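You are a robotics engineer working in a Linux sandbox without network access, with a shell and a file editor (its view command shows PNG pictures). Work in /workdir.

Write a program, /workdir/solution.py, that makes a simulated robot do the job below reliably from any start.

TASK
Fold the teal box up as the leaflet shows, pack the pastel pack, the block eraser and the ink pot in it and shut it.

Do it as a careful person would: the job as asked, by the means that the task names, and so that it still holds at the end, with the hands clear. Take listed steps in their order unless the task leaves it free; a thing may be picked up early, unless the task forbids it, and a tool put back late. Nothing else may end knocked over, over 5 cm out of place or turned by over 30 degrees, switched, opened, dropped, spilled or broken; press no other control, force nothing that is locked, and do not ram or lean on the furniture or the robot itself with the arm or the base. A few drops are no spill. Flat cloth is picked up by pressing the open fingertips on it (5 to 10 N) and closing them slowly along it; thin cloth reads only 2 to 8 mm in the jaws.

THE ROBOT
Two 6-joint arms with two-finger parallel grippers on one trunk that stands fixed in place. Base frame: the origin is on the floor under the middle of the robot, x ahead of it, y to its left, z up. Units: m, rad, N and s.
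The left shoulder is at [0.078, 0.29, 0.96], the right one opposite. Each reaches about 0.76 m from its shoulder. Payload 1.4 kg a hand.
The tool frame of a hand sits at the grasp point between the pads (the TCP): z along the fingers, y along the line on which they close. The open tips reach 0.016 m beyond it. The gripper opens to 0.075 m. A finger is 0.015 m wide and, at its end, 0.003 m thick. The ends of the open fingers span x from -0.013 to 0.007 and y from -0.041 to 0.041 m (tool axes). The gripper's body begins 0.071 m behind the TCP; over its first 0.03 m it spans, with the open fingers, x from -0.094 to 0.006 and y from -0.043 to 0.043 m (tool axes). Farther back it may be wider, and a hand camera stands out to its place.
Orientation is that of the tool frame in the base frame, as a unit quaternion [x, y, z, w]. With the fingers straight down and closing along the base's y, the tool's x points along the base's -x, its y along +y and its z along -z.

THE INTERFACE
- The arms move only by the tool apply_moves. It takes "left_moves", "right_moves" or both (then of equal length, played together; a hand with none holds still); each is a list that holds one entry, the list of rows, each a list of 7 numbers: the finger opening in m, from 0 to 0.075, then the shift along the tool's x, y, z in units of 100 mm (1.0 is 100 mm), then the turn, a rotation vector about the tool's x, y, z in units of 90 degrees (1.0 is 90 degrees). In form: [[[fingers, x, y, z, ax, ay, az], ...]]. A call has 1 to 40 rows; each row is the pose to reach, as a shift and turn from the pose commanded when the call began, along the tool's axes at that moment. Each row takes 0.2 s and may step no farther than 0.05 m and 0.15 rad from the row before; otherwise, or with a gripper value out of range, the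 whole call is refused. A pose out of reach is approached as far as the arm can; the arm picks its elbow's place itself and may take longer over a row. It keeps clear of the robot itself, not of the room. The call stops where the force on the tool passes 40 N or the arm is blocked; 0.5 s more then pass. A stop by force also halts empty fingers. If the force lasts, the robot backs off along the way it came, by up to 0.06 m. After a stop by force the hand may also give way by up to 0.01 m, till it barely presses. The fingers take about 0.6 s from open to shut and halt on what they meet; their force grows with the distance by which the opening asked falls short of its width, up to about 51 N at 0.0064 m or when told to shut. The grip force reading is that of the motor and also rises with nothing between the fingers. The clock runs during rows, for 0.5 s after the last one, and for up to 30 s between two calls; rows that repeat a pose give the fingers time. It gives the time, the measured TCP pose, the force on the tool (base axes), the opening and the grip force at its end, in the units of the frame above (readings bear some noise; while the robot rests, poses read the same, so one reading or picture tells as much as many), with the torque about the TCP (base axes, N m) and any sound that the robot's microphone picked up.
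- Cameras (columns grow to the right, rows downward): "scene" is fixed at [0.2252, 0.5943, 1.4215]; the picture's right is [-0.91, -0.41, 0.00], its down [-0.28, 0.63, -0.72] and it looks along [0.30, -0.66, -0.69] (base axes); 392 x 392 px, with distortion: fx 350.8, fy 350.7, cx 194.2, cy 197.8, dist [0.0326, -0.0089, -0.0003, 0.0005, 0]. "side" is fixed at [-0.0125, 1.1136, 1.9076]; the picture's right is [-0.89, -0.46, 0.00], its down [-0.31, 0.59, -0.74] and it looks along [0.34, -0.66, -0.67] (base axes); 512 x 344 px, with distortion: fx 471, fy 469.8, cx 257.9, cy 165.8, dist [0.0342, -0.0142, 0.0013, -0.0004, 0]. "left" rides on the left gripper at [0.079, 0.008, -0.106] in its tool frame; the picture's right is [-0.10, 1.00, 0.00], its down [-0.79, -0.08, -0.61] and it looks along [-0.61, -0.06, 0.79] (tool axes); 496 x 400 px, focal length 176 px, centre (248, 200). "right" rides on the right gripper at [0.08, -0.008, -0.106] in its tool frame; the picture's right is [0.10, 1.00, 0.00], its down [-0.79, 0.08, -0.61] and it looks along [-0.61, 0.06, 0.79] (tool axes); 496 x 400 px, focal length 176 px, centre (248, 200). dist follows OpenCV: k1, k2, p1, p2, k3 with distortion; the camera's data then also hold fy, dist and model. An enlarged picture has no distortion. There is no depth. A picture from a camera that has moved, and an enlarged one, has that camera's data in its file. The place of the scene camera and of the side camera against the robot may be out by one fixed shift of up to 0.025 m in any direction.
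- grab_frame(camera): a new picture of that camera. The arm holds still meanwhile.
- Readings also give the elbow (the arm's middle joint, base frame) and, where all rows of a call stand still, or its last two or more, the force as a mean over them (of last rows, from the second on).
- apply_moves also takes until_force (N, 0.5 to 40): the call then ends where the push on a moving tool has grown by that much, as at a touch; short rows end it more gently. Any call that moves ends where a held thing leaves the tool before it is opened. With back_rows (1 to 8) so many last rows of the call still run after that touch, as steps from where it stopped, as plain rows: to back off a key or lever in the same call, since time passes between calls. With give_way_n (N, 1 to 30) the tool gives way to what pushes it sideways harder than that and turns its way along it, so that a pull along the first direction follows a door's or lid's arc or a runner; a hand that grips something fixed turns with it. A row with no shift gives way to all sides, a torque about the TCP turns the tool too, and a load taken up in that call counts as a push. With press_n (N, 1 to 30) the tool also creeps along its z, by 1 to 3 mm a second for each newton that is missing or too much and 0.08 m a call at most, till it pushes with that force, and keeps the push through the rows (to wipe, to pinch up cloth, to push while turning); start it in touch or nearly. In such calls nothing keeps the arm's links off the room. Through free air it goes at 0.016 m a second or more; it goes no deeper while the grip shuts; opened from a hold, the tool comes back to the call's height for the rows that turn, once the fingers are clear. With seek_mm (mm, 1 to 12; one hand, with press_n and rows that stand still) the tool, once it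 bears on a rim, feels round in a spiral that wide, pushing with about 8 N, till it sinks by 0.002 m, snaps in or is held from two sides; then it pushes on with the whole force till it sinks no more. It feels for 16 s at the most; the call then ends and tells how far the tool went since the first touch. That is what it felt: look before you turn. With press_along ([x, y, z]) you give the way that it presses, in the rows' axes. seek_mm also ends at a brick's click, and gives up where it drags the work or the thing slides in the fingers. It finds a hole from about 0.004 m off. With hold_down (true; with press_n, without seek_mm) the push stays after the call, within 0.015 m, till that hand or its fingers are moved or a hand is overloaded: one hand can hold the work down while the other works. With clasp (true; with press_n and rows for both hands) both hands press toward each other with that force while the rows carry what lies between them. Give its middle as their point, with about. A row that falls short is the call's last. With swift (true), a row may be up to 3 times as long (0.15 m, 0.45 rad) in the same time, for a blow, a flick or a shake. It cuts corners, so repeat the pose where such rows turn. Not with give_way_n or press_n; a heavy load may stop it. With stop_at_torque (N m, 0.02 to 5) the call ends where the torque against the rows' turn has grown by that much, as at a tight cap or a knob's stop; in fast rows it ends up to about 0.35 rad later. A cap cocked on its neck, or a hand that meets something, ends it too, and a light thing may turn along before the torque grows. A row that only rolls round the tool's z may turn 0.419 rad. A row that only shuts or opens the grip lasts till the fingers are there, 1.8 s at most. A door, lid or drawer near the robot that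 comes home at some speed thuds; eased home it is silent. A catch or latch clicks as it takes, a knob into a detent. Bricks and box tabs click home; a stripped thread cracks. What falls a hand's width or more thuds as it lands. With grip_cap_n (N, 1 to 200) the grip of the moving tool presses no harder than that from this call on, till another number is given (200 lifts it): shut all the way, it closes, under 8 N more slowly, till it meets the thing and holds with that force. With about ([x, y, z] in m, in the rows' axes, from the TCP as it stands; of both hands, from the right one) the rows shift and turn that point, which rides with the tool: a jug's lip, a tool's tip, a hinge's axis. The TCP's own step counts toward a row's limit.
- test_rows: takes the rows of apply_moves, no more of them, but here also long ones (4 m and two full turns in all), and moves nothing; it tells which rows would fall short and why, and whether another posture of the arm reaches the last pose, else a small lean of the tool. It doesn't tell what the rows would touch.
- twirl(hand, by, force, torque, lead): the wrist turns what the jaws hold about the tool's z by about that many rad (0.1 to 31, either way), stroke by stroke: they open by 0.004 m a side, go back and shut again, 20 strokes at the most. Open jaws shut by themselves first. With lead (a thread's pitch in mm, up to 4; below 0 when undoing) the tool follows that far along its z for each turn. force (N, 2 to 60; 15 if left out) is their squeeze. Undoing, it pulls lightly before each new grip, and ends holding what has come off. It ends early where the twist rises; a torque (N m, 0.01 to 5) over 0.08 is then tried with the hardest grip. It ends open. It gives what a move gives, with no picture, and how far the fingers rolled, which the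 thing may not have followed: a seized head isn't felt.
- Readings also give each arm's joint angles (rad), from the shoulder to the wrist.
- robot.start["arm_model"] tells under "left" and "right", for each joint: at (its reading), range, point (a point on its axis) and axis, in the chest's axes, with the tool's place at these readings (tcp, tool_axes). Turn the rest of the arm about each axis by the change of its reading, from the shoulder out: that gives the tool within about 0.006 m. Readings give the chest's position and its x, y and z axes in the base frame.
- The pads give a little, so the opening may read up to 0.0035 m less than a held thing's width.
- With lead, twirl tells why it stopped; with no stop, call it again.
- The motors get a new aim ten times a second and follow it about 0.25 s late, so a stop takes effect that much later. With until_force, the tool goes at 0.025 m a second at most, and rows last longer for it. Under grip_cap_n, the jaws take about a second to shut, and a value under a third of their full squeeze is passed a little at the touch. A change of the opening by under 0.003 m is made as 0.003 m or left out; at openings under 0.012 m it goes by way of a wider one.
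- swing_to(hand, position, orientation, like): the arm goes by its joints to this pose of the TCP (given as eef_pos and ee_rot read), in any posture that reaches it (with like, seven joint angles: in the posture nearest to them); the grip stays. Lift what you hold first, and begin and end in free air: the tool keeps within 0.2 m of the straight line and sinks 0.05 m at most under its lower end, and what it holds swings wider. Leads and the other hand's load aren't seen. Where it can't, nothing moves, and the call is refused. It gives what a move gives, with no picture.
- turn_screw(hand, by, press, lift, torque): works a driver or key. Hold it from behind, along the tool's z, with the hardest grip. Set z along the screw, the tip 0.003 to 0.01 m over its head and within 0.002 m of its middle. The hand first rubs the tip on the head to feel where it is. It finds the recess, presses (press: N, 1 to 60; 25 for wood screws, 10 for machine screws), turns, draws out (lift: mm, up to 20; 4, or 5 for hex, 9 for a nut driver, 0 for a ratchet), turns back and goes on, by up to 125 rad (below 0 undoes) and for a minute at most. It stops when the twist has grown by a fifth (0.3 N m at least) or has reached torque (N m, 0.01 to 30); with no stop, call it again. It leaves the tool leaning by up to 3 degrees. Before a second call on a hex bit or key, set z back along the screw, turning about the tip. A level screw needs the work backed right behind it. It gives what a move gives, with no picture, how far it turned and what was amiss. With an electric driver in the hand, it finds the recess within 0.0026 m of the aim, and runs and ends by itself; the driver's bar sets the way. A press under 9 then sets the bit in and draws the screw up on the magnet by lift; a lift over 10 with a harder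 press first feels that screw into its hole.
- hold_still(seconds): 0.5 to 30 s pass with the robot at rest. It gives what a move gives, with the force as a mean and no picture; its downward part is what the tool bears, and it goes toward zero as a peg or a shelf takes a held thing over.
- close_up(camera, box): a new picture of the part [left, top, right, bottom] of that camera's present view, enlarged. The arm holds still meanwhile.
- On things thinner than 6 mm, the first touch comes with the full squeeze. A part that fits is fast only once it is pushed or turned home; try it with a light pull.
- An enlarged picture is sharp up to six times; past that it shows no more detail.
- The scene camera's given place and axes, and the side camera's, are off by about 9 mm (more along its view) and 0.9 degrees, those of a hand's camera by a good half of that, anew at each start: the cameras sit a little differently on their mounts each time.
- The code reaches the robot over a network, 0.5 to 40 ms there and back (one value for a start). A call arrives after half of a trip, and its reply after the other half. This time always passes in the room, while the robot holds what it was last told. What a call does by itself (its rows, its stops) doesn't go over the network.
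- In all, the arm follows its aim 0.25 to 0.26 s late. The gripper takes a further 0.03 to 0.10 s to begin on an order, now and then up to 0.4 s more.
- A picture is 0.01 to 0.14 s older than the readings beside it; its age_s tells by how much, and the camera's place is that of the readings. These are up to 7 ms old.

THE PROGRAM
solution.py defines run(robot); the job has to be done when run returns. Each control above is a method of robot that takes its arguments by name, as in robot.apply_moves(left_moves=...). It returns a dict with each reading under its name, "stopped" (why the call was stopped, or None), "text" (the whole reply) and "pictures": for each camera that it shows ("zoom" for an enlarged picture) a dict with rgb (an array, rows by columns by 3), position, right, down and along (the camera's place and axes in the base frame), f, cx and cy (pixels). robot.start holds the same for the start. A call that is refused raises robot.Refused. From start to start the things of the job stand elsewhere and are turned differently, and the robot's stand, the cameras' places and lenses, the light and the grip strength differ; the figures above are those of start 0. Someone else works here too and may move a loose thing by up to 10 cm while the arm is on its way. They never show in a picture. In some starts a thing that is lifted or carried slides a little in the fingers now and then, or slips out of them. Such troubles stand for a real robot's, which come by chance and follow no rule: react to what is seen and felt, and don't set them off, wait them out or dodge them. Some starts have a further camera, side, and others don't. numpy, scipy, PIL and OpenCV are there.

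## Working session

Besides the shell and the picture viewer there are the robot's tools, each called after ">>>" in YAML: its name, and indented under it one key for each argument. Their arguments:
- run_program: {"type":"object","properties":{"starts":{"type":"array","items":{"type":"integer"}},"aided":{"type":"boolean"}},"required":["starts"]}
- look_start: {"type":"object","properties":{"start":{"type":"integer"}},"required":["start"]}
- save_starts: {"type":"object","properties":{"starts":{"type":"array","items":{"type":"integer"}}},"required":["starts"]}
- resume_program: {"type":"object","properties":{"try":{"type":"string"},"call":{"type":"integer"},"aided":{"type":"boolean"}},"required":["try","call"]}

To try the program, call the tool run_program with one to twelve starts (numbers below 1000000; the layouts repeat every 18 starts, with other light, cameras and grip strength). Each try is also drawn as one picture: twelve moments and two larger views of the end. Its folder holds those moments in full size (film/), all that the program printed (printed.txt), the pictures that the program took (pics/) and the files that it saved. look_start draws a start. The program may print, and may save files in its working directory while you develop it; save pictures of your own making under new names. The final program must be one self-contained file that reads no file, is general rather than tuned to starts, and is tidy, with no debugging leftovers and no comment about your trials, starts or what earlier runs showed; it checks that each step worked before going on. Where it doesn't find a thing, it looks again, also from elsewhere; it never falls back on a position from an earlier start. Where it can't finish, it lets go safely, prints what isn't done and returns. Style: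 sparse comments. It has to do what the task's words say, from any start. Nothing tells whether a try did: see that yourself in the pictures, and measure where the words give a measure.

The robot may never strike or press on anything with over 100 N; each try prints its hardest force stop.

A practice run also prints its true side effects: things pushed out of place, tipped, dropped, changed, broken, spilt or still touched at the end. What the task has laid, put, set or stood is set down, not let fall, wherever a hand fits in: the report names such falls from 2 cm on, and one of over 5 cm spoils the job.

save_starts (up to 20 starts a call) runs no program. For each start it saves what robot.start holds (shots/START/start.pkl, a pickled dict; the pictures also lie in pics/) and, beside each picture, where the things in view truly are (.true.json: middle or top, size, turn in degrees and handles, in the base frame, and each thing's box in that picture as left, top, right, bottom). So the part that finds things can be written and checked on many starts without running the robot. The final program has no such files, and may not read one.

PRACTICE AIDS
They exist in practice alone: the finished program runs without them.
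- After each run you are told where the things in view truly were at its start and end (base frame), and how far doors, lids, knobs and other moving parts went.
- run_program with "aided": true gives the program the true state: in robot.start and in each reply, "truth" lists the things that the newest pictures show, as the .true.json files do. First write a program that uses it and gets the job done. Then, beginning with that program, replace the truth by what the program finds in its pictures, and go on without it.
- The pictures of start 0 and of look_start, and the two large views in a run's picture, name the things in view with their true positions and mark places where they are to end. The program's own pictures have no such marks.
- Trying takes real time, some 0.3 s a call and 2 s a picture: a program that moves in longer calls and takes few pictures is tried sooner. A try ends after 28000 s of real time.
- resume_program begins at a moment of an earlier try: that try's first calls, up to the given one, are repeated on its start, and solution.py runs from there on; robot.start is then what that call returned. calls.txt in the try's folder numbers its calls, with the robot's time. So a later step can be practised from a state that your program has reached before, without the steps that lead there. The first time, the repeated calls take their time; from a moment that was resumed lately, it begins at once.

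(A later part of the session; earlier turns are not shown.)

```bash
cd /workdir && sed -n 520,860p src/e_job.py; cat src/f_run.py src/h_dev.py
```

```text
        self.expect('left wing', 92, 75, 110)
        self.unsettle(0.005, 2)
        stops = trail(poses(*way), pace=0.012)
        hand.go(*(dict(stop, push=2 * turn(V, -angle) @ UP) for stop, angle in zip(stops[1:], course[1:])))
        say('raised', hand)  #D
        self.call('hold_still', seconds=12)
        hand.go(*(dict(stop, push=ZERO) for stop, angle in zip(stops[::-1], course[::-1]) if angle > 50))
        self.withdraw(hand, 0.036)
        self.look(hand)

    def fold_flap(self):
        """Takes the flap between the fingers and rolls it in while the lid sinks and the box slides back."""
        hand, now, last = self.hands[1], self.angle('flap'), 120

        def pose(tilt, back, lid, flap, slide=0):
            depth = 0.233 + 0.006 * np.clip((flap - 90) / 60, 0, 1)
            p, R = self.grasp('flap', vec(depth, 0.015, 0), -U, -1, tilt, dict(back=back, lid=lid, flap=flap))
            return p + slide * U, R

        def start(tilt, lead):
            back, lid = self.angle('back'), self.angle('lid')
            return pose(tilt, back, lid, self.angle('flap'))[0], pose(tilt, back, lid, now + lead)[1]

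        def course(lead, slide):
            return np.linspace((self.angle('back'), self.angle('lid'), now + lead, 0), (12, 0, last, slide), 8)

        def plans():
            for lead, tilt in itertools.product(range(0, 60, 4), (-12, -25)):
                poses = [backed(start(tilt, lead)), start(tilt, lead)]
                if hand.reaches(poses, margin=0.12):
                    for slide in 0, 0.03, 0.06:
                        if hand.reaches(poses + [pose(tilt, *a) for a in course(lead, slide)], margin=0.12):
                            yield tilt, lead, slide

        self.hands[-1].park()
        hand.finger = 0
        tilt, lead, slide = first(plans())
        log('plan flap', tilt, lead, last, slide)  #D
        self.straddle(hand, lambda: start(tilt, lead), 0.065)
        poses = [pose(tilt, *a) for a in course(lead, slide)]
        self.expect('back', 30, 0, 70)
        self.expect('lid', 8, 0, 40)
        self.expect('flap', 0.52 * last, 0, 110)
        say('straddled', hand)  #D
        hand.go(dict(gap=0.004, rows=8, push=-2 * UP))
        say('forked', hand)  #D
        for part in poses[:3], poses[3:6], poses[6:]:
            hand.go(*trail(part, pace=0.01))
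            say('rolled', hand)  #D
        self.call('hold_still', seconds=12)
        hand.go(*trail((pose(tilt, *a, slide) for a in np.linspace((12, 0, last), (30, 0, 0.52 * last), 4)), pace=0.012))
        self.withdraw(hand, 0.03, 0.06)
        self.state[:3] = apply(self.box(), slide * U)
        self.unsettle(0.015, 3)
        self.look(hand)

    def glance(self, hand, thing):
        """Looks for a thing, and at the box and the other things too where they show."""
        view, thing.pose = self.peek(hand), None
        for other in self.things:
            self.spot(hand, view, other, 0.42 if other is thing else 0.72)
        return thing.pose is not None

    def find(self, thing):
        for s, x, y in (-1, 0.33, -0.12), (-1, 0.42, -0.18), (-1, 0.3, 0.07), (1, 0.3, 0.15), (1, 0.42, 0.22):
            hand = self.hands[s]
            self.hands[-s].park()
            hand.go(*hand.leave(), dict(q=hand.overhead(x, y), gap=0.075))
            if self.glance(hand, thing):
                return
        raise Trouble(f'the {thing.name} was not found')

    def hindrances(self, thing):
        tops = lattice(np.linspace(-0.5, 0.5, 5), np.linspace(-0.5, 0.5, 5), [1])
        points = np.vstack([self.blank.cloud(self.angles), self.blank.surface(self.angles)] + [
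            apply(self.lies(other), other.size * tops) for other in self.things if other is not thing and other.pose is not None])
        return points[points[:, 2] > 0.008]

    def drops(self, thing, points, grip):
        """The roomiest places in the box near a thing's own, with the hand's yaw and the room left to the fingers."""
        (pitch, start, width), drops = grip, []
        places = lattice(np.linspace(-0.032, 0.032, 9), np.linspace(-0.064, 0.064, 17), [0.005])
        places = places[KDTree(points[:, :2]).query(places[:, :2])[0] > thing.size[0] / 2 + 0.005]
        for place, end in itertools.product(sorted(places, key=lambda p: norm(p - thing.slot))[:45], range(-30, 140, 15)):
            T = frame(turn(UP, end - start) @ self.lies(thing)[:3, :3], place)
            gap = (abs(apply(np.linalg.inv(T), points)) - thing.size / 2)[:, :2].max(1).min()
            if gap > 0.005 and apply(T, thing.corners)[:, 0].max() < 0.054:
                room = spare(points, (place, turn(UP, end) @ self.facing(pitch)), width + 0.01)
                merit = min(gap, 0.012) + min(room, 0.006) - 0.3 * norm(place - thing.slot) - 2e-5 * abs(end - 75)
                drops.append((merit, place, end, room))
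        return [drop[1:] for drop in sorted(drops, key=lambda drop: -drop[0])[:60]]

    def carries(self, hand, thing):
        """Ways to lift a thing into the box: the hand's poses and the width gripped."""
        T, points = self.lies(thing), self.hindrances(thing)
        here = T[:3, 3] + 0.002 * UP
        grips = [(pitch, wrap(bearing(*T[:2, 0]) + 90 * k - 45) + 45, thing.size[1 - k % 2])
                 for pitch in outward(4, -28, 40) for k in range(4) if thing.size[1 - k % 2] < 0.06]
        grips.sort(key=lambda g: abs(g[0]) + 0.1 * abs(g[1] - 45) + 600 * g[2])
        for need, (pitch, start, width) in itertools.product((0.005, 0), grips):
            pick = here, turn(UP, start) @ self.facing(pitch)
            if spare(points, pick, width + 0.018) < need or not hand.reaches([raised(pick, 0.06), pick], margin=0.14):
                continue
            for there, end, room in self.drops(thing, points, (pitch, start, width)):
                corner = vec(there[0], here[1], here[2])
                stations = (here, start), ((here + corner) / 2, (start + end) / 2), (corner, end), (there, end)
                over = [(p + 0.055 * UP, turn(UP, a) @ self.facing(pitch)) for p, a in stations]
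                poses = [pick, *over, (there, over[-1][1])]
                if room > need and hand.solve(*over[-1], margin=0.14) is not None and min(
                        spare(points, pose, width + 0.01) for pose in over) > need and hand.reaches(poses, margin=0.14):
                    log('  drop', mm([room]))  #D
                    yield poses, width

    def fetches(self, hand, thing):
        """Ways to slide a thing to a handier place: gripped if it is tall, else under the shut fingertips."""
        here, points, back = self.lies(thing)[:3, 3], self.hindrances(thing), np.linalg.inv(self.box())
        shoulder, tall = apply(back, hand.chain.point[0]), thing.size[2] > 0.025
        places = apply(back, lattice(np.arange(max(self.edge + 0.06, 0.3), 0.55, 0.015), np.arange(-0.3, 0.05, 0.015),
                                     [self.state[2]]))
        paths = np.linspace(here, places, 8)
        room = np.minimum(self.room(apply(self.box(), paths), but=thing), KDTree(points[:, :2]).query(paths[..., :2])[0])
        free = room.min(0) >= min(norm(thing.size[:2]) / 2, room[0, 0] - 0.003)
        merit = room[-1].clip(max=0.06) - 0.3 * abs(norm((places - shoulder)[:, :2]) - 0.4) - 0.1 * norm(places - here)
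        heading, height = bearing(*(here - shoulder)[:2]), 0.016 if tall else thing.size[2]
        for i in [i for i in np.argsort(-merit) if free[i] and norm(places[i] - here) > 0.025][:40:4]:
            for pitch, swing, roll in itertools.product(outward(3, -36, 63), (0, -15, 15), [0] if tall else (-90, 90, 0)):
                R = turn(UP, heading + swing) @ self.facing(pitch, roll)
                poses = [(p + height * UP, R) for p in np.linspace(here, places[i], 3)]
                way = [raised(poses[0], 0.025), *poses, raised(poses[-1], 0.025)]
                if min(spare(points, pose, 0.06 * tall) for pose in poses) > 0.004 and hand.reaches(way, margin=0.08):
                    yield poses, thing.size[0] * tall

    def handlings(self, hand, thing):
        return itertools.chain(self.carries(hand, thing), self.fetches(hand, thing))

    def transfer(self, hand, thing, poses, width):
        pick, *way, put = poses
        fetching = len(way) == 1
        gap = 0 if width == 0 else 0.07 if fetching else min(width + 0.022, 0.075)
        hand.go(*trail([raised(pick, thing.size[2] + 0.008 - pick[0][2])], gap=gap, pace=0.012))
        hand.settle(0.002)
        hand.go(*trail([pick], pace=0.008), dict(push=-(4 if width == 0 else 1.5 * (not fetching)) * UP, rows=2))
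        thing.pose = None
        if width:
            hand.go(dict(gap=width, grip=0, rows=9), grip_cap_n=8)
        say('took', hand)  #D
        if width == 0 or -0.006 < hand.opening - width < 0.016:
            if fetching:
                hand.go(*trail([*way, put], pace=0.01))
            else:
                hand.go(dict(push=ZERO), *trail(way[:1], pace=0.015), *trail(way[1:], pace=0.025))
                say('over', hand)  #D
                if hand.opening > width - 0.006:
                    self.peek(hand)
                    hand.go(*trail(way[-1:]))
                    hand.settle(0.002)
                    hand.go(*trail([put], pace=0.008), dict(push=-2 * UP, rows=2))
        say('put', hand)  #D
        p, gap = hand.goal[0], gap if fetching else max(width, hand.opening) + 0.012
        hand.go(dict(gap=gap, grip=None, rows=4), grip_cap_n=200)
        hand.go(dict(EASE, p=p + (0.025 if fetching else 0.055) * UP, pace=0.012))
        hand.go(*hand.leave(), dict(gap=0.075))
        self.glance(hand, thing)

    def take(self, hand, thing):
        """Goes above a thing until a look from there bears the plan out, and then moves it."""
        self.hands[-hand.side].park()
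        poses = None
        for _ in range(4):
            before, (poses, width) = poses, first(self.handlings(hand, thing))
            log('plan', thing.name, len(poses), mm([width]), *('%.0f/%.0f' % (bearing(*R[:2, 1]) - 90, np.degrees(np.arccos(-R[2, 2]))) for _, R in (poses[0], poses[-1])), mm(poses[-1][0][:2]))  #D
            p, R = poses[0]
            near = before and norm(p - before[0][0]) < 0.025 and norm(R[:, 2] - before[0][1][:, 2]) < 0.5
            if not near or norm(rotvec(R.T @ before[0][1])) > 0.5:
                hand.go(*hand.route(p + (hand.above(p, R, 0, None)[0] - p) * 0.4, R, 0.075))
            if near:
                return self.transfer(hand, thing, poses, width)
            hand.settle()
            if not self.glance(hand, thing) or thing.packed:
                return

    def pack(self):
        """Takes the next thing into the box, or at least nearer."""
        loose = [thing for thing in self.things if not thing.packed]
        for thing in loose:
            if thing.pose is None:
                return self.find(thing)
        y = max([0.1] + [thing.pose[1, 3] + 0.15 for thing in loose if thing.pose[1, 3] < self.state[1]])
        self.berth(0.365, y + 0.03 * (self.setbacks % 3), -0.06, lattice([0, 0.1], [-0.125], [0]))
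        for hand in self.hands.values():
            hand.finger = 0
        self.take(*first((self.hands[s], thing) for s in (-1, 1) for thing in loose if any(self.handlings(self.hands[s], thing))))

    def lid_pose(self, back, lid, least=0):
        """The shut fingers' edge on the lid's corner, so aslant that it keeps the box down; at last their tip on the lid."""
        T = self.blank.frames({'back': back, 'lid': lid})['lid']
        pitch = np.interp(back + lid, (50, 90, 130, 142, 159, 180), (least, 36, 48, 48, 25, 10))
        R = turn(V, -pitch) @ turn(U, -np.interp(lid, (15, 40), (25, 38))) @ self.facing()
        down = R[:, 2] / norm(R[::2, 2])
        down = down if back + lid < 90 + pitch else down[1] * V - T[:3, 0]
        return apply(T, vec(0.2265, 0.013, -HALF)) + 0.028 * down - 0.006 * R[:, 0], R

    def lower_lid(self):
        """The left hand pulls the lid over until the flap hangs above the front wall; the right one stops the box."""
        hand, helper = self.hands[1], self.hands[-1]
        R, stop = turn(V, -27) @ turn(U, 38) @ self.facing(0, 90), vec(-0.071, -0.028, 0.033)

        def pose(total, least=0):
            return self.lid_pose(min(90, total - lid), max(lid, total - 90), least)

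        def ways():
            for least in range(0, 36, 3):
                poses = [pose(total, least) for total in np.linspace(back + lid, max(90, back + lid), 8)]
                behind = poses[0][0] - 0.028 * poses[0][1][:, 0], poses[0][1]
                if hand.reaches([backed(behind, 0.05), behind] + poses):
                    yield [backed(behind, 0.05), behind] + poses

        hand.finger = 0
        self.let_go()
        back, lid = self.angle('back'), self.angle('lid')
        hand.go(*hand.route(*first(ways())[0], 0))
        hand.settle()
        self.peek(hand)
        helper.go(*helper.route(stop + vec(-0.008, 0, 0.03), R, 0))
        self.look(helper)
        helper.go(dict(p=stop - 0.006 * U, R=R, pace=0.01), dict(p=stop))
        helper.settle(0.002)
        back, lid = self.angle('back'), self.angle('lid')
        stops = trail(first(ways()), pace=0.008)
        self.expect('back', 90, 25, 92)
        self.expect('lid', 69, 0, 92)
        hand.go(*stops[:2], dict(stops[2], pace=0.005, push=-U), *stops[3:])
        for p, R in (pose(total) for total in (102, 114, 126) if total > back + lid + 4):
            self.shove(hand, [p], 2, R=R)
            say('lid', hand, helper)  #D
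        rest = [pose(total) for total in (138, 148, 155, 159) if total > back + lid]
        hand.go(*trail(rest, pace=0.006, bias=np.zeros(6), push=-1.5 * UP))
        for _ in range(3):
            say('69', hand, helper)  #D
            high = (hand.at - self.lid_pose(90, 69)[0]) @ turn(V, 21)[:, 2]
            if abs(high) < 0.002:
                break
            hand.go(dict(p=hand.goal[0] - high * UP))

    def cage(self, lid, pitch, gap, lift=0):
        """A stop for the right hand: its far finger on the lid, the near one before the flap."""
        R = turn(V, -pitch) @ turn(U, 33) @ self.facing(0, 90)
        spot = apply(self.blank.frames({'back': 90, 'lid': lid})['lid'], vec(0.205, -0.055, -HALF))
        return dict(p=spot - 0.006 * R[:, 0] + lift * UP, R=R, gap=gap, pace=0.005)

    def tuck_flap(self):
        """The right hand takes the lid over and squeezes the flap in, against the left one behind the box."""
        hand, prop = self.hands[-1], self.hands[1]
        hand.finger, behind = -1, vec(0.0715, -0.04, 0.028)
        p = hand.goal[0]
        hand.go(dict(p=p - 0.01 * U), dict(p=p + vec(-0.012, -0.01, 0.06), pace=0.012), dict(self.cage(69, 10, 0.06, 0.012), pace=0.01))
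        hand.settle(0.002)
        say('over', hand)  #D
        hand.go(dict(self.cage(69, 10, 0.06), push=-1.2 * UP))
        p = prop.goal[0]
        prop.go(dict(EASE, p=p + 0.025 * UP, pace=0.008), dict(p=behind + vec(0.012, 0, 0.06), R=turn(U, -35) @ self.facing()),
                dict(p=behind + 0.012 * U, pace=0.015), dict(p=behind, pace=0.004))
        prop.settle(0.002)
        hand.go(dict(bias=hand.catch_up()))
        say('caged', hand, prop)  #D
        hand.go(dict(self.cage(69, 12, 0.038), rows=4))
        say('touch', hand, prop)  #D
        self.play({hand: [dict(self.cage(69, 36, 0.025), push=3 * U - 1.5 * UP, rows=8)], prop: [dict(push=-3 * U)]})
        for _ in range(3):
            say('tucked', hand, prop)  #D
            if (hand.goal[0] - hand.at + prop.at - prop.goal[0])[0] < 0.002:
                break
            self.play({hand: [dict(push=hand.push + U)], prop: [dict(push=prop.push - U)]})
        hand.go(dict(self.cage(75, 36, 0.024), push=hand.push - 1.0 * UP, pace=0.004))
        say('in', hand, prop)  #D
        self.play({hand: [dict(self.cage(78, 12, 0.024), push=-3 * UP, rows=6)], prop: [EASE]})
        say('upright', hand, prop)  #D
        for force in 2, 5, 9:
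            hand.go(dict(self.cage(90, 0, 0.027), push=-force * UP, rows=3))
            say('press', hand, prop)  #D
            if hand.at[2] < 0.052:
                break
        prop.go(dict(p=behind + 0.012 * U), dict(p=behind + vec(0.02, 0, 0.07)))
        prop.park()
        self.call('hold_still', seconds=4)
        say('held', hand)  #D
        p = hand.goal[0]
        hand.go(dict(EASE, rows=3), dict(p=p + 0.02 * UP, pace=0.004), dict(p=p + vec(-0.02, 0, 0.12), pace=0.012))

    def shut(self):
        self.berth(0.36, 0.1, -0.06)
        self.lower_lid()
        self.tuck_flap()
        self.hands[-1].park()
        self.expect('back', 87, 25, 92)
        self.expect('lid', 92, 0, 98)
        self.expect('flap', 87, 55, 92)
        self.unsettle(0.015, 6)
        hand = self.hands[1]
        hand.go(dict(q=hand.overhead(0.3, self.state[1] + 0.1), gap=0.075))
        self.look(hand)

    def fold_side(self, s):
        if self.angle(SIDES[-s] + 'side') > 60:
            self.berth(0.36 if self.ahead > 0 else 0.43, 0.11, -0.03, self.finger_room(s, 'side'))
        self.fold_up(s, 'side')

    def fold_wing(self, s):
        self.berth(0.312, 0.09, 0.005, self.finger_room(s, 'wing'))
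        self.fold_up(s, 'wing')

    def steps(self):
        """What is to be done, how to tell that it is, and a step toward it."""
        def past(name, least):
            return lambda: self.angle(name) > least

        def packed(count):
            return lambda: sum(thing.packed for thing in self.things) >= count

        def berthed(step, *place):
            return lambda: (self.berth(*place), step())

        def cramped(s):
            return max(0, 0.005 - self.room(apply(self.box(), self.finger_room(s, 'side')), 0.025).min()), -s * self.ahead

        for s in sorted(SIDES, key=cramped):
            yield f'fold up the {SIDES[s]}side', past(SIDES[s] + 'side', 66), partial(self.fold_side, s)
        yield 'turn the lid away', lambda: self.ahead > 0, self.turn_round
        for s, (e, ear) in itertools.product((-1, 1), ((1, 'back ear'), (-1, 'front ear'))):
            yield (f'fold in the {SIDES[s]}{ear}', past(SIDES[s] + ear, 76),
                   berthed(partial(self.fold_ear, s, e), 0.365, 0.11, -0.03))
        yield 'roll in the front wall', lambda: min(map(self.angle, ROLL)) > 83, self.fold_front
        for s in SIDES:
            yield f'fold in the {SIDES[s]}wing', past(SIDES[s] + 'wing', 85), partial(self.fold_wing, s)
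        yield 'raise the back wall', past('back', 28), berthed(self.raise_back, 0.32, 0.1, -0.055)
        yield 'fold in the flap', past('flap', 48), berthed(self.fold_flap, 0.318, 0.1, 0)
        for count in 1, 2, 3:
            yield 'pack the things', packed(count), self.pack
        yield 'shut the lid', lambda: self.angle('back') + self.angle('lid') > 168, self.shut


def run(robot):
    job, steps = Job(robot), []
    try:
        job.begin()
        steps = list(job.steps())
        while steps:
            job.achieve(*steps[0])
            mark(job, '%02d' % (16 - len(steps)))  #D
            steps.pop(0)
        print('The box is folded, packed and shut.')
    except Trouble as trouble:
        print(f'Stopped: {trouble}. Not done: {", ".join(dict.fromkeys(step[0] for step in steps)) or "all of the job"}.')
    finally:
        for _ in range(3):
            with suppress(Trouble):
                job.let_go()
import pickle, time
whole = run
np.set_printoptions(precision=3, suppress=True, linewidth=200)
class D: n = 0; ang = {}; said = {}; things = {}; box = None; t = 0; keep = True; red = 0.55; verbose = False; trial = lambda part: {'side': (10, 11), 'wing': (15, 12), 'flap': (0, 18)}[part]
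def log(*a):
    with open('log.txt', 'a') as f: print(*a, file=f)
NAMES = {'front wall': 'front', 'wall top': 'top', 'inner wall': 'inner', 'back wall': 'back', 'lid flap': 'flap', 'left lid wing': 'left wing', 'right lid wing': 'right wing'}
def short(k): return ''.join(w[0] for w in k.split()).upper() if ' ' in k else k
def ints(x): return ','.join('%d' % round(v) for v in x)
def mm(x): return ints(np.array(x) * 1e3)
KNOWN = ('t:', 'left_', 'right_', 'chest', 'left joints', 'right joints', 'truth', 'stops so')
def note(cell, control, r):
    D.n += control != 'start'; D.t = r.get('t', D.t)
    for t in r.get('truth', []):
        n = t['name']; D.things[n] = t
        if n == 'teal box': D.box = t
        elif 'now' in t: D.ang[NAMES.get(n[9:], n[9:])] = t['now']
    if control in ('apply_moves', 'hold_still', 'swing_to'):
        for l in r['text'].split('\n'):
            if l.strip() and not l.startswith(KNOWN): log('   >>', D.n, l[:220])
def changes():
    out = []
    if D.box:
        b = (*D.box['centre'][:2], wrap(D.box['yaw'] + 90), D.box['tilt'])
        o = D.said.get('box')
        if o is None or (abs(np.subtract(b, o)) > [0.0015, 0.0015, 0.5, 0.5]).any(): out.append('box %.3f %.3f %.0f t%.0f' % b); D.said['box'] = b
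    for k, a in D.ang.items():
        if abs(a - D.said.get(k, 0)) > 1: out.append('%s %.0f' % (short(k), a)); D.said[k] = a
    return ' '.join(out)
def say(tag, *hands):
    log(D.n, tag, ' '.join('%s@%s e%s f%s g%.0f' % (h.name[0], mm(h.at), mm(h.at - h.goal[0]), ints(h.feel()), h.opening * 1e3) for h in hands), '|', changes())
def seen(cell, hand, view):
    if D.keep: pickle.dump(dict(state=snapshot(cell), hand=hand.side, rgb=view.rgb, f=view.focal, c=view.centre, truth=dict(D.ang)), open('look_%03d.pkl' % D.n, 'wb'))
def overlay(cell, hand, view, fit, k=2):
    im = cv2.resize(view.rgb[..., ::-1].copy(), None, fx=k, fy=k, interpolation=cv2.INTER_CUBIC)
    _, _, P, W = cell.blank.outline(cell.camera(hand, fit['x']), fit['angles'], view.focal); u, n, off, usable, found = view.edges(P, W, 3)
    for p, a, b, o in zip(u, usable, found, off):
        if abs(p).max() < 2000: cv2.circle(im, tuple(np.round(((p + 0.5) * k - 0.5) * 16).astype(int).tolist()), 20, (0, 255, 255) if b and abs(o) < 1.5 else (0, 0, 255) if a else (255, 0, 255), -1, cv2.LINE_AA, 4)
    return im
def report(cell, hand, view, fit, *more):
    cv2.imwrite('fit_%03d.jpg' % D.n, overlay(cell, hand, view, fit))
    bad = ['%s %.0f(%.0f)' % (short(k), a, D.ang.get(k, np.nan)) for k, a in fit['angles'].items() if not abs(a - D.ang.get(k, -99)) < 2.5]
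    log(D.n, 'look', hand.name[0], fit['hits'], '%.2f' % fit['share'], *bad, *more, '|', changes())
def truly(thing):
    t = D.things.get(thing.name)
    if not t or not D.box: return None
    a = D.box['yaw'] + 90
    return np.r_[(turn(UP, -a) @ (np.array(t['centre']) - D.box['centre']))[:2], t['yaw'] - a, t['centre'][2] - 0.74, t.get('tilt', 0)]
def spotted(cell, hand, view, thing, match, pose):
    out = ''
    if pose is not None:
        T = np.linalg.inv(cell.box()) @ pose; t = truly(thing)
        out = mm(T[:2, 3]) + ',%.0f' % bearing(*T[:2, 0])
        if t is not None: out += ' err %s,%.0f' % (mm(T[:2, 3] - t[:2]), wrap(bearing(*T[:2, 0]) - t[2], 90 if thing.name == 'ink pot' else 180)) + (' TILT %.0f' % t[4] if t[4] > 3 else '')
    if D.keep: pickle.dump(dict(state=snapshot(cell), hand=hand.side, rgb=view.rgb, f=view.focal, c=view.centre, truth=truly(thing), name=thing.name), open('spot_%03d.pkl' % D.n, 'wb'))
    log(D.n, 'spot', hand.name[0], thing.name.split()[1], '%.2f' % match, out)
def snapshot(cell):
    return dict(cell={k: v for k, v in vars(cell).items() if k not in ('robot', 'hands', 'blank', 'things')}, things=[(t.pose, t.packed) for t in cell.things], hands={s: {k: v for k, v in vars(h).items() if k != 'cell'} | {'chain': vars(h.chain)} for s, h in cell.hands.items()}, D=dict(n=D.n, ang=D.ang))
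def mark(cell, tag):
    pickle.dump(snapshot(cell), open('state_%s.pkl' % tag, 'wb')); log('MARK', tag, D.n, 't%.0f' % D.t, {short(k): round(v) for k, v in D.ang.items() if abs(v) > 1})
def restore(cls, robot, d):
    cell = cls(type('R', (), dict(start=pickle.load(open('/workdir/shots/0/start.pkl', 'rb'))))); vars(cell).update(d['cell']); cell.robot, cell.hands = robot, {}
    for t, p in zip(cell.things, d.get('things', [])): t.pose, t.packed = p
    for s, v in d['hands'].items():
        h = cell.hands[s] = Hand.__new__(Hand); vars(h).update(v); h.cell = cell; h.chain = Chain.__new__(Chain); vars(h.chain).update(v['chain'])
    for h in cell.hands.values(): h.looked_from = np.resize(np.r_[h.looked_from, ZERO], 9)
    D.n = d['D']['n']; D.ang = dict(d['D']['ang'])
    return cell
def load(cls, robot, *paths):
    ds = [pickle.load(open('/workdir/runs/' + p, 'rb')) for p in paths]
    ds = [d.get('state', d) for d in ds]
    d = min(ds, key=lambda d: norm(d['hands'][1]['tool'][:3, 3] - robot.start['left_eef_pos']) + norm(d['hands'][-1]['tool'][:3, 3] - robot.start['right_eef_pos']))
    cell = restore(cls, robot, d); note(cell, 'start', robot.start); return cell
def guarded(main):
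    def run(robot):
        try: main(robot)
        except Trouble as e: log('TROUBLE', e, D.n, changes())
        except Exception:
            import traceback; log(traceback.format_exc()[-900:])
    return run
```

```bash
cd /workdir && cat src/c_arm.py
```

```text
# ---------------------------------------------------------------- the arms

JOINTS = [0, 1, 3, 4, 5, 6]
STIFFNESS = vec(80, 80, 80, 10, 10, 10)
FRICTION = vec(3.5, 20, 11, 14, 12, 10) / 1e3
JOLT = vec(8, 12, 18, 25, 25, 20) / 1e3
STRETCHED = 0.38
TIP = 0.016
# No part of a hand may be sent both nearer and lower than this.
TRUNK = vec(0.165, 0.86)
HULL = np.r_[lattice((-94, 6), (-50, 50), (-71, -110)), lattice((-80, -8), (-36, 36), (-160, -220)),
             lattice((60, 100), (-22, 22), (-92, -130)), lattice((-96, 6), (-38, 38), [-46])] / 1e3
BALLS = np.array([(x, y, -90, 30) for x in (-70, -20) for y in (-28, 28)] + [
    (-45, 0, -185, 42), (-45, 0, -50, 25), (-15, 0, -45, 22), (-10, 0, -10, 16), (35, 0, -120, 18), (80, 0, -108, 26)]) / 1e3
EASE = dict(push=ZERO, bias=np.zeros(6))


def backed(pose, depth=0.035):
    p, R = pose
    return p - depth * R[:, 2], R


def raised(pose, height):
    return pose[0] + height * UP, pose[1]


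def trail(poses, **options):
    return [dict(p=p, R=R, **options) for p, R in poses]


def spare(points, pose, gap):
    """How far a hand, with its fingertips at this pose, keeps from some points."""
    x, y, z = ((points - pose[0]) @ pose[1]).T
    fingers = z, x - 0.007, (1.3 * z - x - 0.005) / 1.64, -x - 0.097, abs(y) - gap / 2 - 0.003 + 0.28 * z.clip(-0.09)
    body, camera = (z + 0.087, abs(x + 0.044) - 0.053, abs(y) - 0.07), (z + 0.1, abs(x - 0.05) - 0.05, abs(y) - 0.025)
    return min(np.max(part, 0).min() for part in (fingers, body, camera))


class Chain:
    """One arm's kinematics."""

    def __init__(self, model, chest):
        self.rest, self.limits, self.point, self.axis = (
            np.array(model[key])[JOINTS] for key in ('at', 'range', 'point', 'axis'))
        self.point += chest
        self.limits[2, 0] = STRETCHED
        self.axis /= norm(self.axis)[:, None]
        self.tcp = np.array(model['tcp']) + chest
        self.tool = Rotation.from_matrix(np.array(model['tool_axes']).T).as_matrix()

    def joints(self, q):
        """The TCP's place and axes, and each joint's."""
        R, t, points, axes = np.eye(3), ZERO, [], []
        for point, axis, angle in zip(self.point, self.axis, np.degrees(q - self.rest)):
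            points.append(R @ point + t)
            axes.append(R @ axis)
            R = R @ turn(axis, angle)
            t = points[-1] - R @ point
        return R @ self.tcp + t, R @ self.tool, np.array(points), np.array(axes)

    def forward(self, q):
        """The TCP's place, axes and Jacobian."""
        p, R, points, axes = self.joints(q)
        return p, R, np.c_[np.cross(axes, p - points), axes].T

    def balls(self, q):
        """Centres and radii of balls that cover the forearm and the hand."""
        p, R, points, axes = self.joints(q)
        motor = points[4] + 0.045 * axes[4] * np.sign(axes[4] @ (points[4] - points[3]))
        arm = np.r_[np.linspace(points[2], points[3], 6), points[4:], [motor]]
        return np.r_[arm, p + BALLS[:, :3] @ R.T], np.r_[np.full(len(arm), 0.042), BALLS[:, 3]]

    def inverse(self, p, R, q, margin):
        weight = vec(1, 1, 1, 0.2, 0.2, 0.2)
        for _ in range(25):
            at, axes, J = self.forward(q)
            miss = np.r_[p - at, rotvec(R @ axes.T)] * weight
            if norm(miss) < 2e-5:
                break
            J = J * weight[:, None]
            step = J.T @ np.linalg.solve(J @ J.T + 1e-4 * np.eye(6), miss)
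            q, before = np.clip(q + step * min(1, 0.6 / abs(step).max()), *(self.limits + [margin, -margin]).T), q
            if abs(q - before).max() < 1e-5:
                break
        return q if norm(miss) < 1e-3 else None


class Hand:
    """One arm. Its soft joints are led by the load and the friction they have to overcome."""

    def __init__(self, cell, name, start):
        self.cell, self.name, self.side = cell, name, 1 if name == 'left' else -1
        self.chain = Chain(start['arm_model'][name], np.array(start['chest position']))
        self.read(start)
        self.finger, self.gap, self.grip, self.adrift = 0, self.opening, None, True
        self.resume()
        self.mount = np.linalg.inv(self.sent) @ View(start['pictures'][name]).pose
        self.looked_from = np.zeros(9)

    def read(self, reply):
        R = Rotation.from_quat(reply[self.name + '_ee_rot']).as_matrix()
        self.tool = frame(R, reply[self.name + '_eef_pos'])
        self.q = np.array(reply[self.name + '_joint angles'])[JOINTS]
        exact = self.chain.inverse(self.tool[:3, 3], R, self.q, -0.1)
        self.q = self.q if exact is None else exact
        self.opening = reply[self.name + '_opening']

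    def resume(self):
        """Starts afresh from where the hand is."""
        self.sent, self.told, self.aim = self.tool, self.q, self.q
        self.way, self.bias, self.push = np.zeros(6), np.zeros(6), ZERO

    def point(self, gap):
        """The working point: between the fingertips, or the inner face of one."""
        return vec(0, self.finger * gap / 2, TIP)

    def place(self, q, gap):
        p, R, J = self.chain.forward(q + self.cell.offset(self))
        T = np.linalg.inv(self.cell.box())
        lever = R @ self.point(gap)
        J = np.r_[T[:3, :3] @ (J[:3] + np.cross(J[3:].T, lever).T), T[:3, :3] @ J[3:]]
        return apply(T, p + lever), T[:3, :3] @ R, J

    @property
    def at(self):
        return self.place(self.q, self.opening)[0]

    @property
    def goal(self):
        return self.place(self.aim, self.gap)[:2]

    def solve(self, p, R, gap=0, near=None, margin=0.04):
        box, offset = self.cell.box(), self.cell.offset(self)
        p, R = apply(box, p - R @ self.point(gap)), box[:3, :3] @ R
        if near is None:
            near = self.chain.rest.copy()
            near[5] = 0
            here, axes, J = self.chain.forward(near)
            shoulder = self.chain.point[0]
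            swing = bearing(*(p - shoulder)[:2]) - bearing(*(here - shoulder)[:2])
            near[0] += np.radians(swing) * J[5, 0]
            near[5] = np.radians(wrap(bearing(*R[:2, 1]) - bearing(*axes[:2, 1]) - swing)) * J[5, 5]
        q = self.chain.inverse(p, R, near + offset, margin)
        return None if q is None else q - offset

    def command(self, gap, bias, push):
        """The joint angles and the opening to ask for, so that the hand gets to its aim and pushes there."""
        q = self.aim + self.way * FRICTION + bias + push @ self.place(self.aim, gap)[2][:3] / STIFFNESS
        p, R, J = self.chain.forward(q)
        lack = TRUNK - (p + HULL @ R.T)[:, ::2]
        if (lack > 0).all(1).any():
            x, z = lack[(lack > 0).all(1)].max(0)
            q = q + np.linalg.solve(J, np.r_[x * U if x < z else z * UP, ZERO])
        return np.r_[np.clip(q, *(self.chain.limits + [0.02, -0.02]).T), gap if self.grip is None else self.grip]

    def rows_for(self, stop):
        p, R = self.goal
        to, axes = self.place(stop['q'], self.gap)[:2] if 'q' in stop else (stop.get('p', p), stop.get('R', R))
        return int(np.ceil(max(stop.get('rows', 1), norm(to - p) / stop.get('pace', 0.04),
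                               norm(rotvec(R.T @ axes)) / 0.135, abs(stop.get('gap', self.gap) - self.gap) / 0.026,
                               norm(stop.get('push', self.push) - self.push) / 4)))

    def expand(self, stop, count):
        """Joint commands that lead to a stop: p and R or q, gap, grip, bias and push."""
        (p, R), first, commands = self.goal, self.aim, []
        self.grip = stop.get('grip', self.grip)
        for t in np.arange(1, count + 1) / count:
            gap, bias, push = (old + t * (stop.get(key, old) - old)
                               for key, old in (('gap', self.gap), ('bias', self.bias), ('push', self.push)))
            if 'q' in stop:
                q = first + t * (stop['q'] - first)
            else:
                q = self.solve(p + t * (stop.get('p', p) - p), slerp(R, stop.get('R', R), t), gap, self.aim)
            if q is None:
                raise Trouble(f'the {self.name} hand does not reach')
            self.way, self.aim = np.clip(self.way + (q - self.aim) / 0.003, -1, 1), q
            commands.append(self.command(gap, bias, push))
        self.gap, self.bias, self.push = gap, bias, push
        return commands

    def strides(self, commands):
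        """How many rows each command needs."""
        poses = [self.chain.forward(c[:6]) for c in [self.told] + commands]
        return [int(max(norm(b[0] - a[0]) / 0.048, norm(rotvec(a[1].T @ b[1])) / 0.144)) + 1
                for a, b in zip(poses, poses[1:])]

    def rows(self, commands):
        back, rows = np.linalg.inv(self.sent), []
        for command in commands:
            p, R, _ = self.chain.forward(command[:6])
            self.sent, self.told = frame(R, p), command[:6]
            T = back @ self.sent
            rows.append([float(np.clip(command[6], 0, 0.075)), *(T[:3, 3] * 10).tolist(),
                         *(rotvec(T[:3, :3]) * 2 / np.pi).tolist()])
        return [rows]

    def go(self, *stops, **options):
        return self.cell.play({self: stops}, **options)

    def reaches(self, poses, gap=0, margin=0.1):
        """Whether the hand can come down to the first pose and go on through the others."""
        q = None
        for i, (p, R) in enumerate(poses):
            q = self.solve(p, R, gap, q, margin)
            if q is None or not self.clear(q) or self.apart(q) < 0.008 or i == 0 and self.above(p, R, gap, q, margin)[1] is None:
                return False
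        return True

    def hull(self, q):
        p, R, _ = self.chain.forward(q + self.cell.offset(self))
        return p + HULL @ R.T

    def clear(self, q):
        """Whether the hand's body keeps off the table and the robot's trunk."""
        p, R, _ = self.chain.forward(q)
        beyond = (p + HULL @ R.T)[:, ::2] - TRUNK
        return self.hull(q)[:, 2].min() > self.cell.state[2] + 0.015 and beyond.max(1).min() > 0.007

    def apart(self, q):
        """The room left between this arm, at these joint angles, and the other."""
        other = self.cell.hands[-self.side]
        (a, r), (b, s) = (hand.chain.balls(at + self.cell.offset(hand)) for hand, at in ((self, q), (other, other.aim)))
        return (norm(a[:, None] - b) - r[:, None] - s).min()

    def above(self, p, R, gap, near, margin=0.04):
        """The lowest way out of a pose that clears the box."""
        rise = max(0, self.cell.height() + 0.03 - p[2])
        home = apply(np.linalg.inv(self.cell.box()), self.chain.point[0]) - p
        for share in 0, 0.3, 0.6, 1:
            up = p + rise * (UP + share * home * [1, 1, 0] / norm(home[:2]))
            q = self.solve(up, R, gap, near, margin)
            if q is not None:
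                break
        return up, q

    def release(self, gap):
        """Stops that take the load off, and only then open the fingers."""
        return [EASE, dict(rows=2)] * int(norm(self.push) > 3) + [dict(EASE, gap=gap, grip=None, rows=3)]

    def toward(self, end, step):
        """Stops that lead straight toward a place, as far as the arm reaches."""
        (p, R), q = self.goal, self.aim
        for to in np.linspace(p, end, int(norm(end - p) / step) + 2)[1:]:
            q = self.solve(to, R, self.gap, q)
            if q is None:
                return
            yield dict(q=q)

    def leave(self):
        """Stops that let go and lift the hand clear."""
        stops = [EASE] if self.grip is None else self.release(max(self.opening + 0.01, 0.02))
        return [*stops, *self.toward(self.above(*self.goal, self.gap, self.aim, 0.06)[0], 0.035)]

    def route(self, p, R, gap, finger=0):
        self.finger = finger
        q = self.solve(p, R, gap)
        q = None if q is None else self.above(p, R, gap, q)[1]
        if q is None:
            raise Trouble(f'the {self.name} hand does not reach')
        return self.leave() + [dict(q=q, gap=gap), dict(p=p, R=R, pace=0.03)]

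    def overhead(self, x, y):
        """The joint angles for a place high over the table, in the base frame."""
        back = np.linalg.inv(self.cell.box())
        poses = (self.solve(apply(back, vec(x, y, 0.98)), back[:3, :3] @ turn(V, -pitch) @ DOWN) for pitch in range(0, 60, 10))
        return next(q for q in poses if q is not None)

    def parked(self):
        return self.overhead(0.28, self.side * 0.4)

    def park(self):
        if norm(self.aim - self.parked()) > 0.3:
            self.go(*self.leave(), dict(q=self.parked()))
        if self.adrift:
            self.cell.anchor(self, self.parked())

    def settle(self, within=0.003):
        """Works the hand onto its goal in free air."""
        for _ in range(3):
            p, _, J = self.place(self.aim, self.opening)
            miss = self.aim - self.q
            log('  settle', self.name[0], '%.1f' % (norm(self.at - p) * 1e3), mm(miss), ints(self.way)) if D.verbose else 0  #D
            if norm(self.at - p) < within and abs(miss).max() < 0.04:
                return
            off = abs(miss) * np.maximum(norm(J[:3].T), 0.05) > within / 3
            self.bias = self.bias + 0.6 * miss * (off & (miss * self.way > 0))
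            self.way = np.where(off, np.sign(miss), self.way)
            self.go(dict(q=self.aim))

    def catch_up(self, free=None, gain=0.8):
        """Leans harder on the joints that trail; along the direction free, the goal gives way instead."""
        if free is not None:
            p, R = self.goal
            q = self.solve(p + free * ((self.at - p) @ free), R, self.gap, self.aim)
            self.aim = self.aim if q is None else q
        return np.clip(self.bias + gain * (self.aim - self.q), -2.5 * JOLT, 2.5 * JOLT)

    def feel(self):
        """The push that the working point exerts, from how far the joints are held back."""
        J = self.place(self.q, self.opening)[2]
        strain = (self.told - self.q - self.way * FRICTION) / JOLT
        return np.linalg.lstsq((J[:3] / STIFFNESS / JOLT).T, strain, rcond=None)[0]
```

```bash
cd /workdir && cat src/d_cell.py
```

```text
# ---------------------------------------------------------------- the work cell

LASTING = np.radians(vec(1.5, 2.5, 2.5, 3, 3, 3))
LOCAL = np.radians(vec(0.3, 0.5, 0.6, 1, 0.8, 0.8))
MAP_CORNER, MAP_STEP, MAP_SIZE = vec(0.1, -0.45), 0.005, (160, 210)


class Cell:
    """Both arms and the box, with a running estimate of the box's place and of the arms' reading errors."""

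    def __init__(self, robot):
        self.robot, self.blank = robot, Blank()
        self.angles, self.leeway, self.unsure, self.deepest = {}, {}, {}, {}
        self.clicks = self.setbacks = self.attempt = 0
        # State: box x, y, z, yaw; then each arm's lasting and local joint errors.
        self.state = np.r_[0.4, 0.1, 0.74, 0, np.zeros(24)]
        self.doubt = np.diag(np.r_[0.05, 0.05, 0.005, 0.1, LASTING, LOCAL, LASTING, LOCAL] ** 2)
        self.hands = {s: Hand(self, name.strip(), robot.start) for s, name in SIDES.items()}
        self.things = [Thing('pastel pack', (0.045, 0.075, 0.017), 'yellow', (0, -0.046)),
                       Thing('block eraser', (0.028, 0.05, 0.016), 'pink', (0.03, 0.026)),
                       Thing('ink pot', (0.032, 0.032, 0.031), 'red', (-0.017, 0.054), cap=(0.0105, 0.0185))]

    def call(self, control, **arguments):
        try:
            reply = getattr(self.robot, control)(**arguments)
        except self.robot.Refused as refusal:
            self.halt(str(refusal))
        for hand in self.hands.values():
            if hand.name + '_eef_pos' in reply:
                hand.read(reply)
        self.clicks += ''.join(re.findall('heard:.*', reply['text'])).count('click')
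        note(self, control, reply)  #D
        return reply

    def halt(self, why):
        for hand in self.hands.values():
            hand.resume()
            hand.adrift = True
        raise Trouble(why)

    def box(self, state=None):
        state = self.state if state is None else state
        return frame(turn(UP, np.degrees(state[3])), state[:3])

    def errors(self, hand):
        first = 4 if hand.side > 0 else 16
        return np.arange(first, first + 6), np.arange(first + 6, first + 12)

    def offset(self, hand):
        return self.state[np.array(self.errors(hand))].sum(0)

    def unsettle(self, distance, degrees):
        """The box may have moved by about this much."""
        self.doubt[[0, 1, 3], [0, 1, 3]] += vec(distance, distance, np.radians(degrees)) ** 2

    def anchor(self, hand, q):
        """Swings a hand to these joint angles, which also makes the commanded pose known."""
        p, R, _ = hand.chain.forward(q)
        self.call('swing_to', hand=hand.name, position=p.tolist(),
                  orientation=Rotation.from_matrix(R).as_quat().tolist(), like=np.insert(q, 2, 0).tolist())
        hand.resume()
        hand.sent, hand.told, hand.adrift = frame(R, p), q, False

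    def height(self):
        return max(self.blank.cloud(self.angles)[:, 2].max(), 0.06)

    def play(self, ways, **options):
        """Leads the hands through their stops, together."""
        before = {hand: dict(vars(hand)) for hand in ways}
        commands = {hand: [] for hand in ways}
        try:
            for stops in itertools.zip_longest(*ways.values(), fillvalue={}):
                count = max(hand.rows_for(stop) for hand, stop in zip(ways, stops))
                for hand, stop in zip(ways, stops):
                    commands[hand] += hand.expand(stop, count)
        except Trouble:
            for hand in ways:
                vars(hand).update(before[hand])
            raise
        while any(commands.values()):
            splits = np.max([hand.strides(c) for hand, c in commands.items()], 0)
            for hand, c in commands.items():
                commands[hand] = [np.r_[(a + (b - a) * (i + 1) / n)[:6], b[6]]
                                  for a, b, n in zip([np.r_[hand.told, 0]] + c, c, splits) for i in range(n)]
            moves = {hand.name + '_moves': hand.rows(c[:40]) for hand, c in commands.items()}
            reply, options = self.call('apply_moves', **moves, **options), {}
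            slip = re.search(r'stopped in row (\d+).*held thing left', reply['text'])
            commands = {hand: c[int(slip[1]) - 1 if slip else 40:] for hand, c in commands.items()}
            if slip:
                # Card that plays between loose fingers stops the call, and both arms then lose their lead.
                count = max(map(len, commands.values()))
                for hand in self.hands.values():
                    hand.sent, hand.told, hand.adrift = hand.tool, hand.q, True
                    commands.setdefault(hand, [hand.command(hand.gap, hand.bias, hand.push)] * count)
            elif reply['stopped'] or 'out of reach' in reply['text']:
                self.halt('a move was cut short')

    def picture(self, camera):
        return View(self.call('grab_frame', camera=camera)['pictures'][camera])

    def camera(self, hand, x=None):
        """From the box's frame to the hand camera's; x holds a box place and joint errors."""
        x = np.r_[self.state[:4], self.offset(hand)] if x is None else x
        p, R, _ = hand.chain.forward(hand.q + x[4:10])
        return np.linalg.inv(frame(R, p) @ hand.mount) @ self.box(x)

    def calibrate(self, hand, view):
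        """Shifts the camera's mount so that the open fingertips lie where they show."""
        tips = np.array([[0.006, s * 0.0396, TIP] for s in SIDES])

        def shown(shift):
            return view.pixel(apply(np.linalg.inv(hand.mount), tips - shift)).ravel()

        seen, shift = [view.fingertip(guess) for guess in shown(ZERO).reshape(2, 2)], ZERO
        if any(tip is None for tip in seen):
            return False
        for _ in range(3):
            J = np.array([shown(shift + d) - shown(shift) for d in np.eye(3) * 1e-4]).T / 1e-4
            shift = shift + np.linalg.lstsq(J, np.ravel(seen) - shown(shift), rcond=None)[0]
        if norm(shift) > 0.02:
            return False
        hand.mount = frame(np.eye(3), shift) @ hand.mount
        return True

    def match(self, hand, view, x, doubt, angles, free, reaches, hidden=()):
        """Fits box place, joint errors (x) and the free hinges (name: doubt) to the edges in a view."""
        start = np.r_[self.state[:4], self.offset(hand), [angles.get(k, 0) for k in free]]
        x, skip = np.r_[x, start[10:]], self.blank.branch(hidden)
        prior = np.diag(np.r_[np.zeros(10), [d ** -2.0 for d in free.values()]])
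        prior[:10, :10] = np.linalg.inv(doubt)
        probes = np.diag(np.r_[np.full(10, 1e-5), np.full(len(free), 1e-2)])

        def model(x):
            return self.camera(hand, x), {**angles, **dict(zip(free, x[10:]))}

        def misses(x):
            T, folds = model(x)
            P = np.einsum('nij,nj->ni', (T @ self.blank.stack(folds))[owner, :3], local)
            return ((view.pixel(P) - goal) * way).sum(1)

        for reach in reaches:
            owner, local, P, across = self.blank.outline(*model(x), view.focal)
            at, way, off, usable, found = view.edges(P, across, reach)
            usable, found = usable & ~skip[owner], found & ~skip[owner]
            owner, local, way = owner[found], np.c_[local[found], np.ones(found.sum())], way[found]
            goal, blur = at[found] + off[found, None] * way, max(0.7, reach / 4)
            for _ in range(3):
                miss = misses(x)
                J = np.array([(misses(x + d) - miss) / d.sum() for d in probes]).T
                weight = 0.3 / (blur * (1 + (miss / blur) ** 2)) ** 2
                information = J.T @ (J * weight[:, None]) + prior
                x = x - np.linalg.solve(information, J.T @ (weight * miss) + prior @ (x - start))
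        hits = int((abs(misses(x)) < 1.5).sum())
        return dict(x=x[:10], angles=model(x)[1], doubt=np.linalg.inv(information), free=list(free), hits=hits,
                    share=hits / max(usable.sum(), 1))

    def agreement(self, hand, view, x, angles):
        _, _, P, across = self.blank.outline(self.camera(hand, x), angles, view.focal)
        _, _, off, usable, found = view.edges(P, across, 3)
        return (found * np.exp(-(off / 2) ** 2) - 0.35 * usable).sum()

    def fit(self, hand, view, wide=False):
        """The best reading of a view, with the unsure hinges anywhere between their bounds."""
        lasting, local = self.errors(hand)
        posture = np.r_[hand.q * [1, 1, 1, 1, 1, 0.5], hand.push / 15]
        kept = np.exp(-0.02 - norm(posture - hand.looked_from) / 0.8)
        self.state[local] *= kept
        self.doubt[local] *= kept
        self.doubt[:, local] *= kept
        self.doubt[local, local] += (1 - kept ** 2) * LOCAL ** 2
        hand.looked_from = posture
        pick = np.eye(28)[np.r_[0:4, lasting]] + np.r_[np.zeros((4, 28)), np.eye(28)[local]]
        doubt, ranges = pick @ self.doubt @ pick.T, self.unsure
        angles = {**self.angles, **{k: np.clip(self.angles.get(k, 0), *r) for k, r in ranges.items()}}
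        folded = {k: d for k, d in self.leeway.items() if k not in ranges}
        best = self.match(hand, view, pick @ self.state, doubt, angles, folded, (12, 8, 5, 3), ranges)
        step, yaws = (0.025, (0, 0.12, -0.12, 0.25, -0.25)) if wide else (0.01, (0,))
        for yaw, way in itertools.product(yaws, (ZERO, U, -U, V, -V)):
            if best['share'] > 0.85 and best['hits'] > 100:
                break
            x = pick @ self.state + np.r_[step * way, yaw, np.zeros(6)]
            other = self.match(hand, view, x, doubt, angles, folded, (24, 14, 8, 5, 3), ranges)
            best = max(best, other, key=lambda f: f['hits'])
        pairs = [(self.blank.parent[k], k) for k in ranges if self.blank.parent[k] in ranges and len(ranges) < 4]
        for names in pairs + [(k,) for k in ranges] * min(len(ranges), 2):
            scans = (np.linspace(*ranges[k], int(np.ptp(ranges[k]) / (1 + 2 * len(names))) + 2) for k in names)
            best['angles'] = max(({**best['angles'], **dict(zip(names, a))} for a in itertools.product(*scans)), key=lambda a: (
                self.agreement(hand, view, best['x'], a) - 0.04 * sum(abs(a[k] - angles[k]) for k in names)))
        if ranges:
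            best = self.match(hand, view, best['x'], doubt, best['angles'],
                              {**folded, **dict.fromkeys(ranges, 8)}, (5, 3, 3))
        return dict(best, pick=pick, before=doubt)

    def accept(self, fit):
        pick, before = fit['pick'], fit['before']
        gain = self.doubt @ pick.T @ np.linalg.inv(before)
        self.state = self.state + gain @ (fit['x'] - pick @ self.state)
        self.doubt = self.doubt - gain @ (before - fit['doubt'][:10, :10]) @ gain.T
        self.doubt = (self.doubt + self.doubt.T) / 2
        self.angles, self.unsure = fit['angles'], {}
        self.leeway.update(zip(fit['free'], np.hypot(np.diag(fit['doubt'])[10:] ** 0.5, 1.5).clip(2, 8)))

    def expect(self, name, angle, low, high):
        """A hinge is about to move; the next look reads it anew."""
        self.angles[name], self.unsure[name] = angle, (low, high)

    def look(self, hand):
        view = self.picture(hand.name)
        seen(self, hand, view)  #D
        fit = self.fit(hand, view)
        if fit['share'] < 0.7:
            doubt = self.doubt.copy()
            self.unsettle(0.03, 10)
            moved = self.fit(hand, view, wide=True)
            fit, self.doubt = (moved, self.doubt) if moved['hits'] > 1.15 * fit['hits'] else (fit, doubt)
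        report(self, hand, view, fit)  #D
        if fit['hits'] < 40 or fit['share'] < 0.52:
            raise Trouble('the box is not seen where it should be')
        self.accept(fit)
        return view

    def peek(self, hand):
        """A look that counts only if it shows the box well."""
        view = self.picture(hand.name)
        seen(self, hand, view)  #D
        fit = self.fit(hand, view)
        report(self, hand, view, fit)  #D
        if fit['hits'] > 60 and fit['share'] > 0.66:
            self.accept(fit)
        return view

    def search(self, hand, view):
        """Seeks the box all over the table."""
        T = self.camera(hand) @ np.linalg.inv(self.box())
        votes = np.pad(np.where(view.teal > 0.3, 1, -1) * ~view.blocked, 1)
        places = lattice(np.arange(0.2, 0.65, 0.015), np.arange(-0.2, 0.4, 0.015), [self.state[2]])
        points, guesses = self.blank.surface(self.angles), []
        for yaw in range(-180, 180, 6):
            at = view.pixel(apply(T, places)[:, None] + points @ (T[:3, :3] @ turn(UP, yaw)).T)
            col, row = np.clip(at + 1.5, 0, np.array(votes.shape[::-1]) - 1).astype(int).T
            score = votes[row, col].sum(0)
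            guesses.append((score.max(), *places[score.argmax(), :2], yaw))
        best, fits, before = max(guesses), [], self.state[:4].copy()
        reverse = max(g for g in guesses if abs(wrap(g[3] - best[3])) > 120)
        self.unsettle(0.05, 8)
        for x, y, yaw in (*before[:2], np.degrees(before[3])), best[1:], reverse[1:]:
            self.state[[0, 1, 3]] = x, y, np.radians(yaw)
            fits.append((self.fit(hand, view), self.state[:4].copy()))
        fit, place = max(fits, key=lambda f: f[0]['hits'])
        good = fit['hits'] > 90 and fit['share'] > 0.65
        self.state[:4] = place if good else before
        if good:
            self.accept(fit)
        report(self, hand, view, fit)  #D
        return good

    def spot(self, hand, view, thing, least=0.45):
        """Whether a view shows the thing; its pose is noted then, in the box's frame once it lies within."""
        match, pose = thing.seek(view, self.camera(hand) @ np.linalg.inv(self.box()), self.state[2])
        spotted(self, hand, view, thing, match, pose)  #D
        if match < least:
            return False
        held = np.linalg.inv(self.box()) @ pose
        thing.packed = (abs(apply(held, thing.corners) - 0.007 * U) < (0.057, 0.096, 1)).all()
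        thing.pose = held if thing.packed else pose
        return True

    def lies(self, thing):
        """Its pose in the box's frame."""
        return thing.pose if thing.packed else np.linalg.inv(self.box()) @ thing.pose

    def chart(self, views):
        """Maps the table's front edge and each place's distance from the big things round the flat blank."""
        places = lattice(*map(range, MAP_SIZE), [0]) * MAP_STEP + np.r_[MAP_CORNER, self.state[2]]
        places, wood = apply(np.linalg.inv(self.box()), places).reshape(*MAP_SIZE, 3), 0
        for hand, view in views.items():
            at = view.pixel(apply(self.camera(hand), places)).astype('f4')
            wood = wood | cv2.remap(view.colour['wood'].astype('u1'), at, None, cv2.INTER_NEAREST)
        wood = cv2.morphologyEx(wood, cv2.MORPH_OPEN, np.ones((3, 3)))
        card = np.any([inside(places[..., :2], polygon) for polygon in self.blank.polygon.values()], 0)
        free = wood | cv2.dilate(card.astype('u1'), np.ones((5, 5)))
        lane = abs(np.arange(MAP_SIZE[1]) * MAP_STEP + MAP_CORNER[1] - 0.11) < 0.25
        starts = wood.argmax(0)[lane & wood.any(0) & (wood.argmax(0) == free.argmax(0))]
        row = int(np.mean(np.percentile(starts, (15, 70)))) if len(starts) else 30
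        free[:row + 5] = 1
        taken = cv2.morphologyEx(1 - free, cv2.MORPH_OPEN, np.ones((13, 13)))
        self.distance = np.subtract(*(cv2.distanceTransform(a, cv2.DIST_L2, 5) for a in (1 - taken, taken))) * MAP_STEP
        # The table's front face passes for a strip of its top.
        self.edge = MAP_CORNER[0] + row * MAP_STEP + 0.01

    def room(self, points, tall=0, but=None):
        """How far each of these base places is from other things; from the big ones by tall less."""
        room = map_coordinates(self.distance, ((points[..., :2] - MAP_CORNER) / MAP_STEP).T, order=1).T - tall
        for thing in self.things:
            if thing.pose is not None and not thing.packed and thing is not but:
                beyond = abs(apply(np.linalg.inv(thing.pose), points)) - thing.size / 2
                room = np.minimum(room, beyond[..., :2].max(-1))
        return room
```

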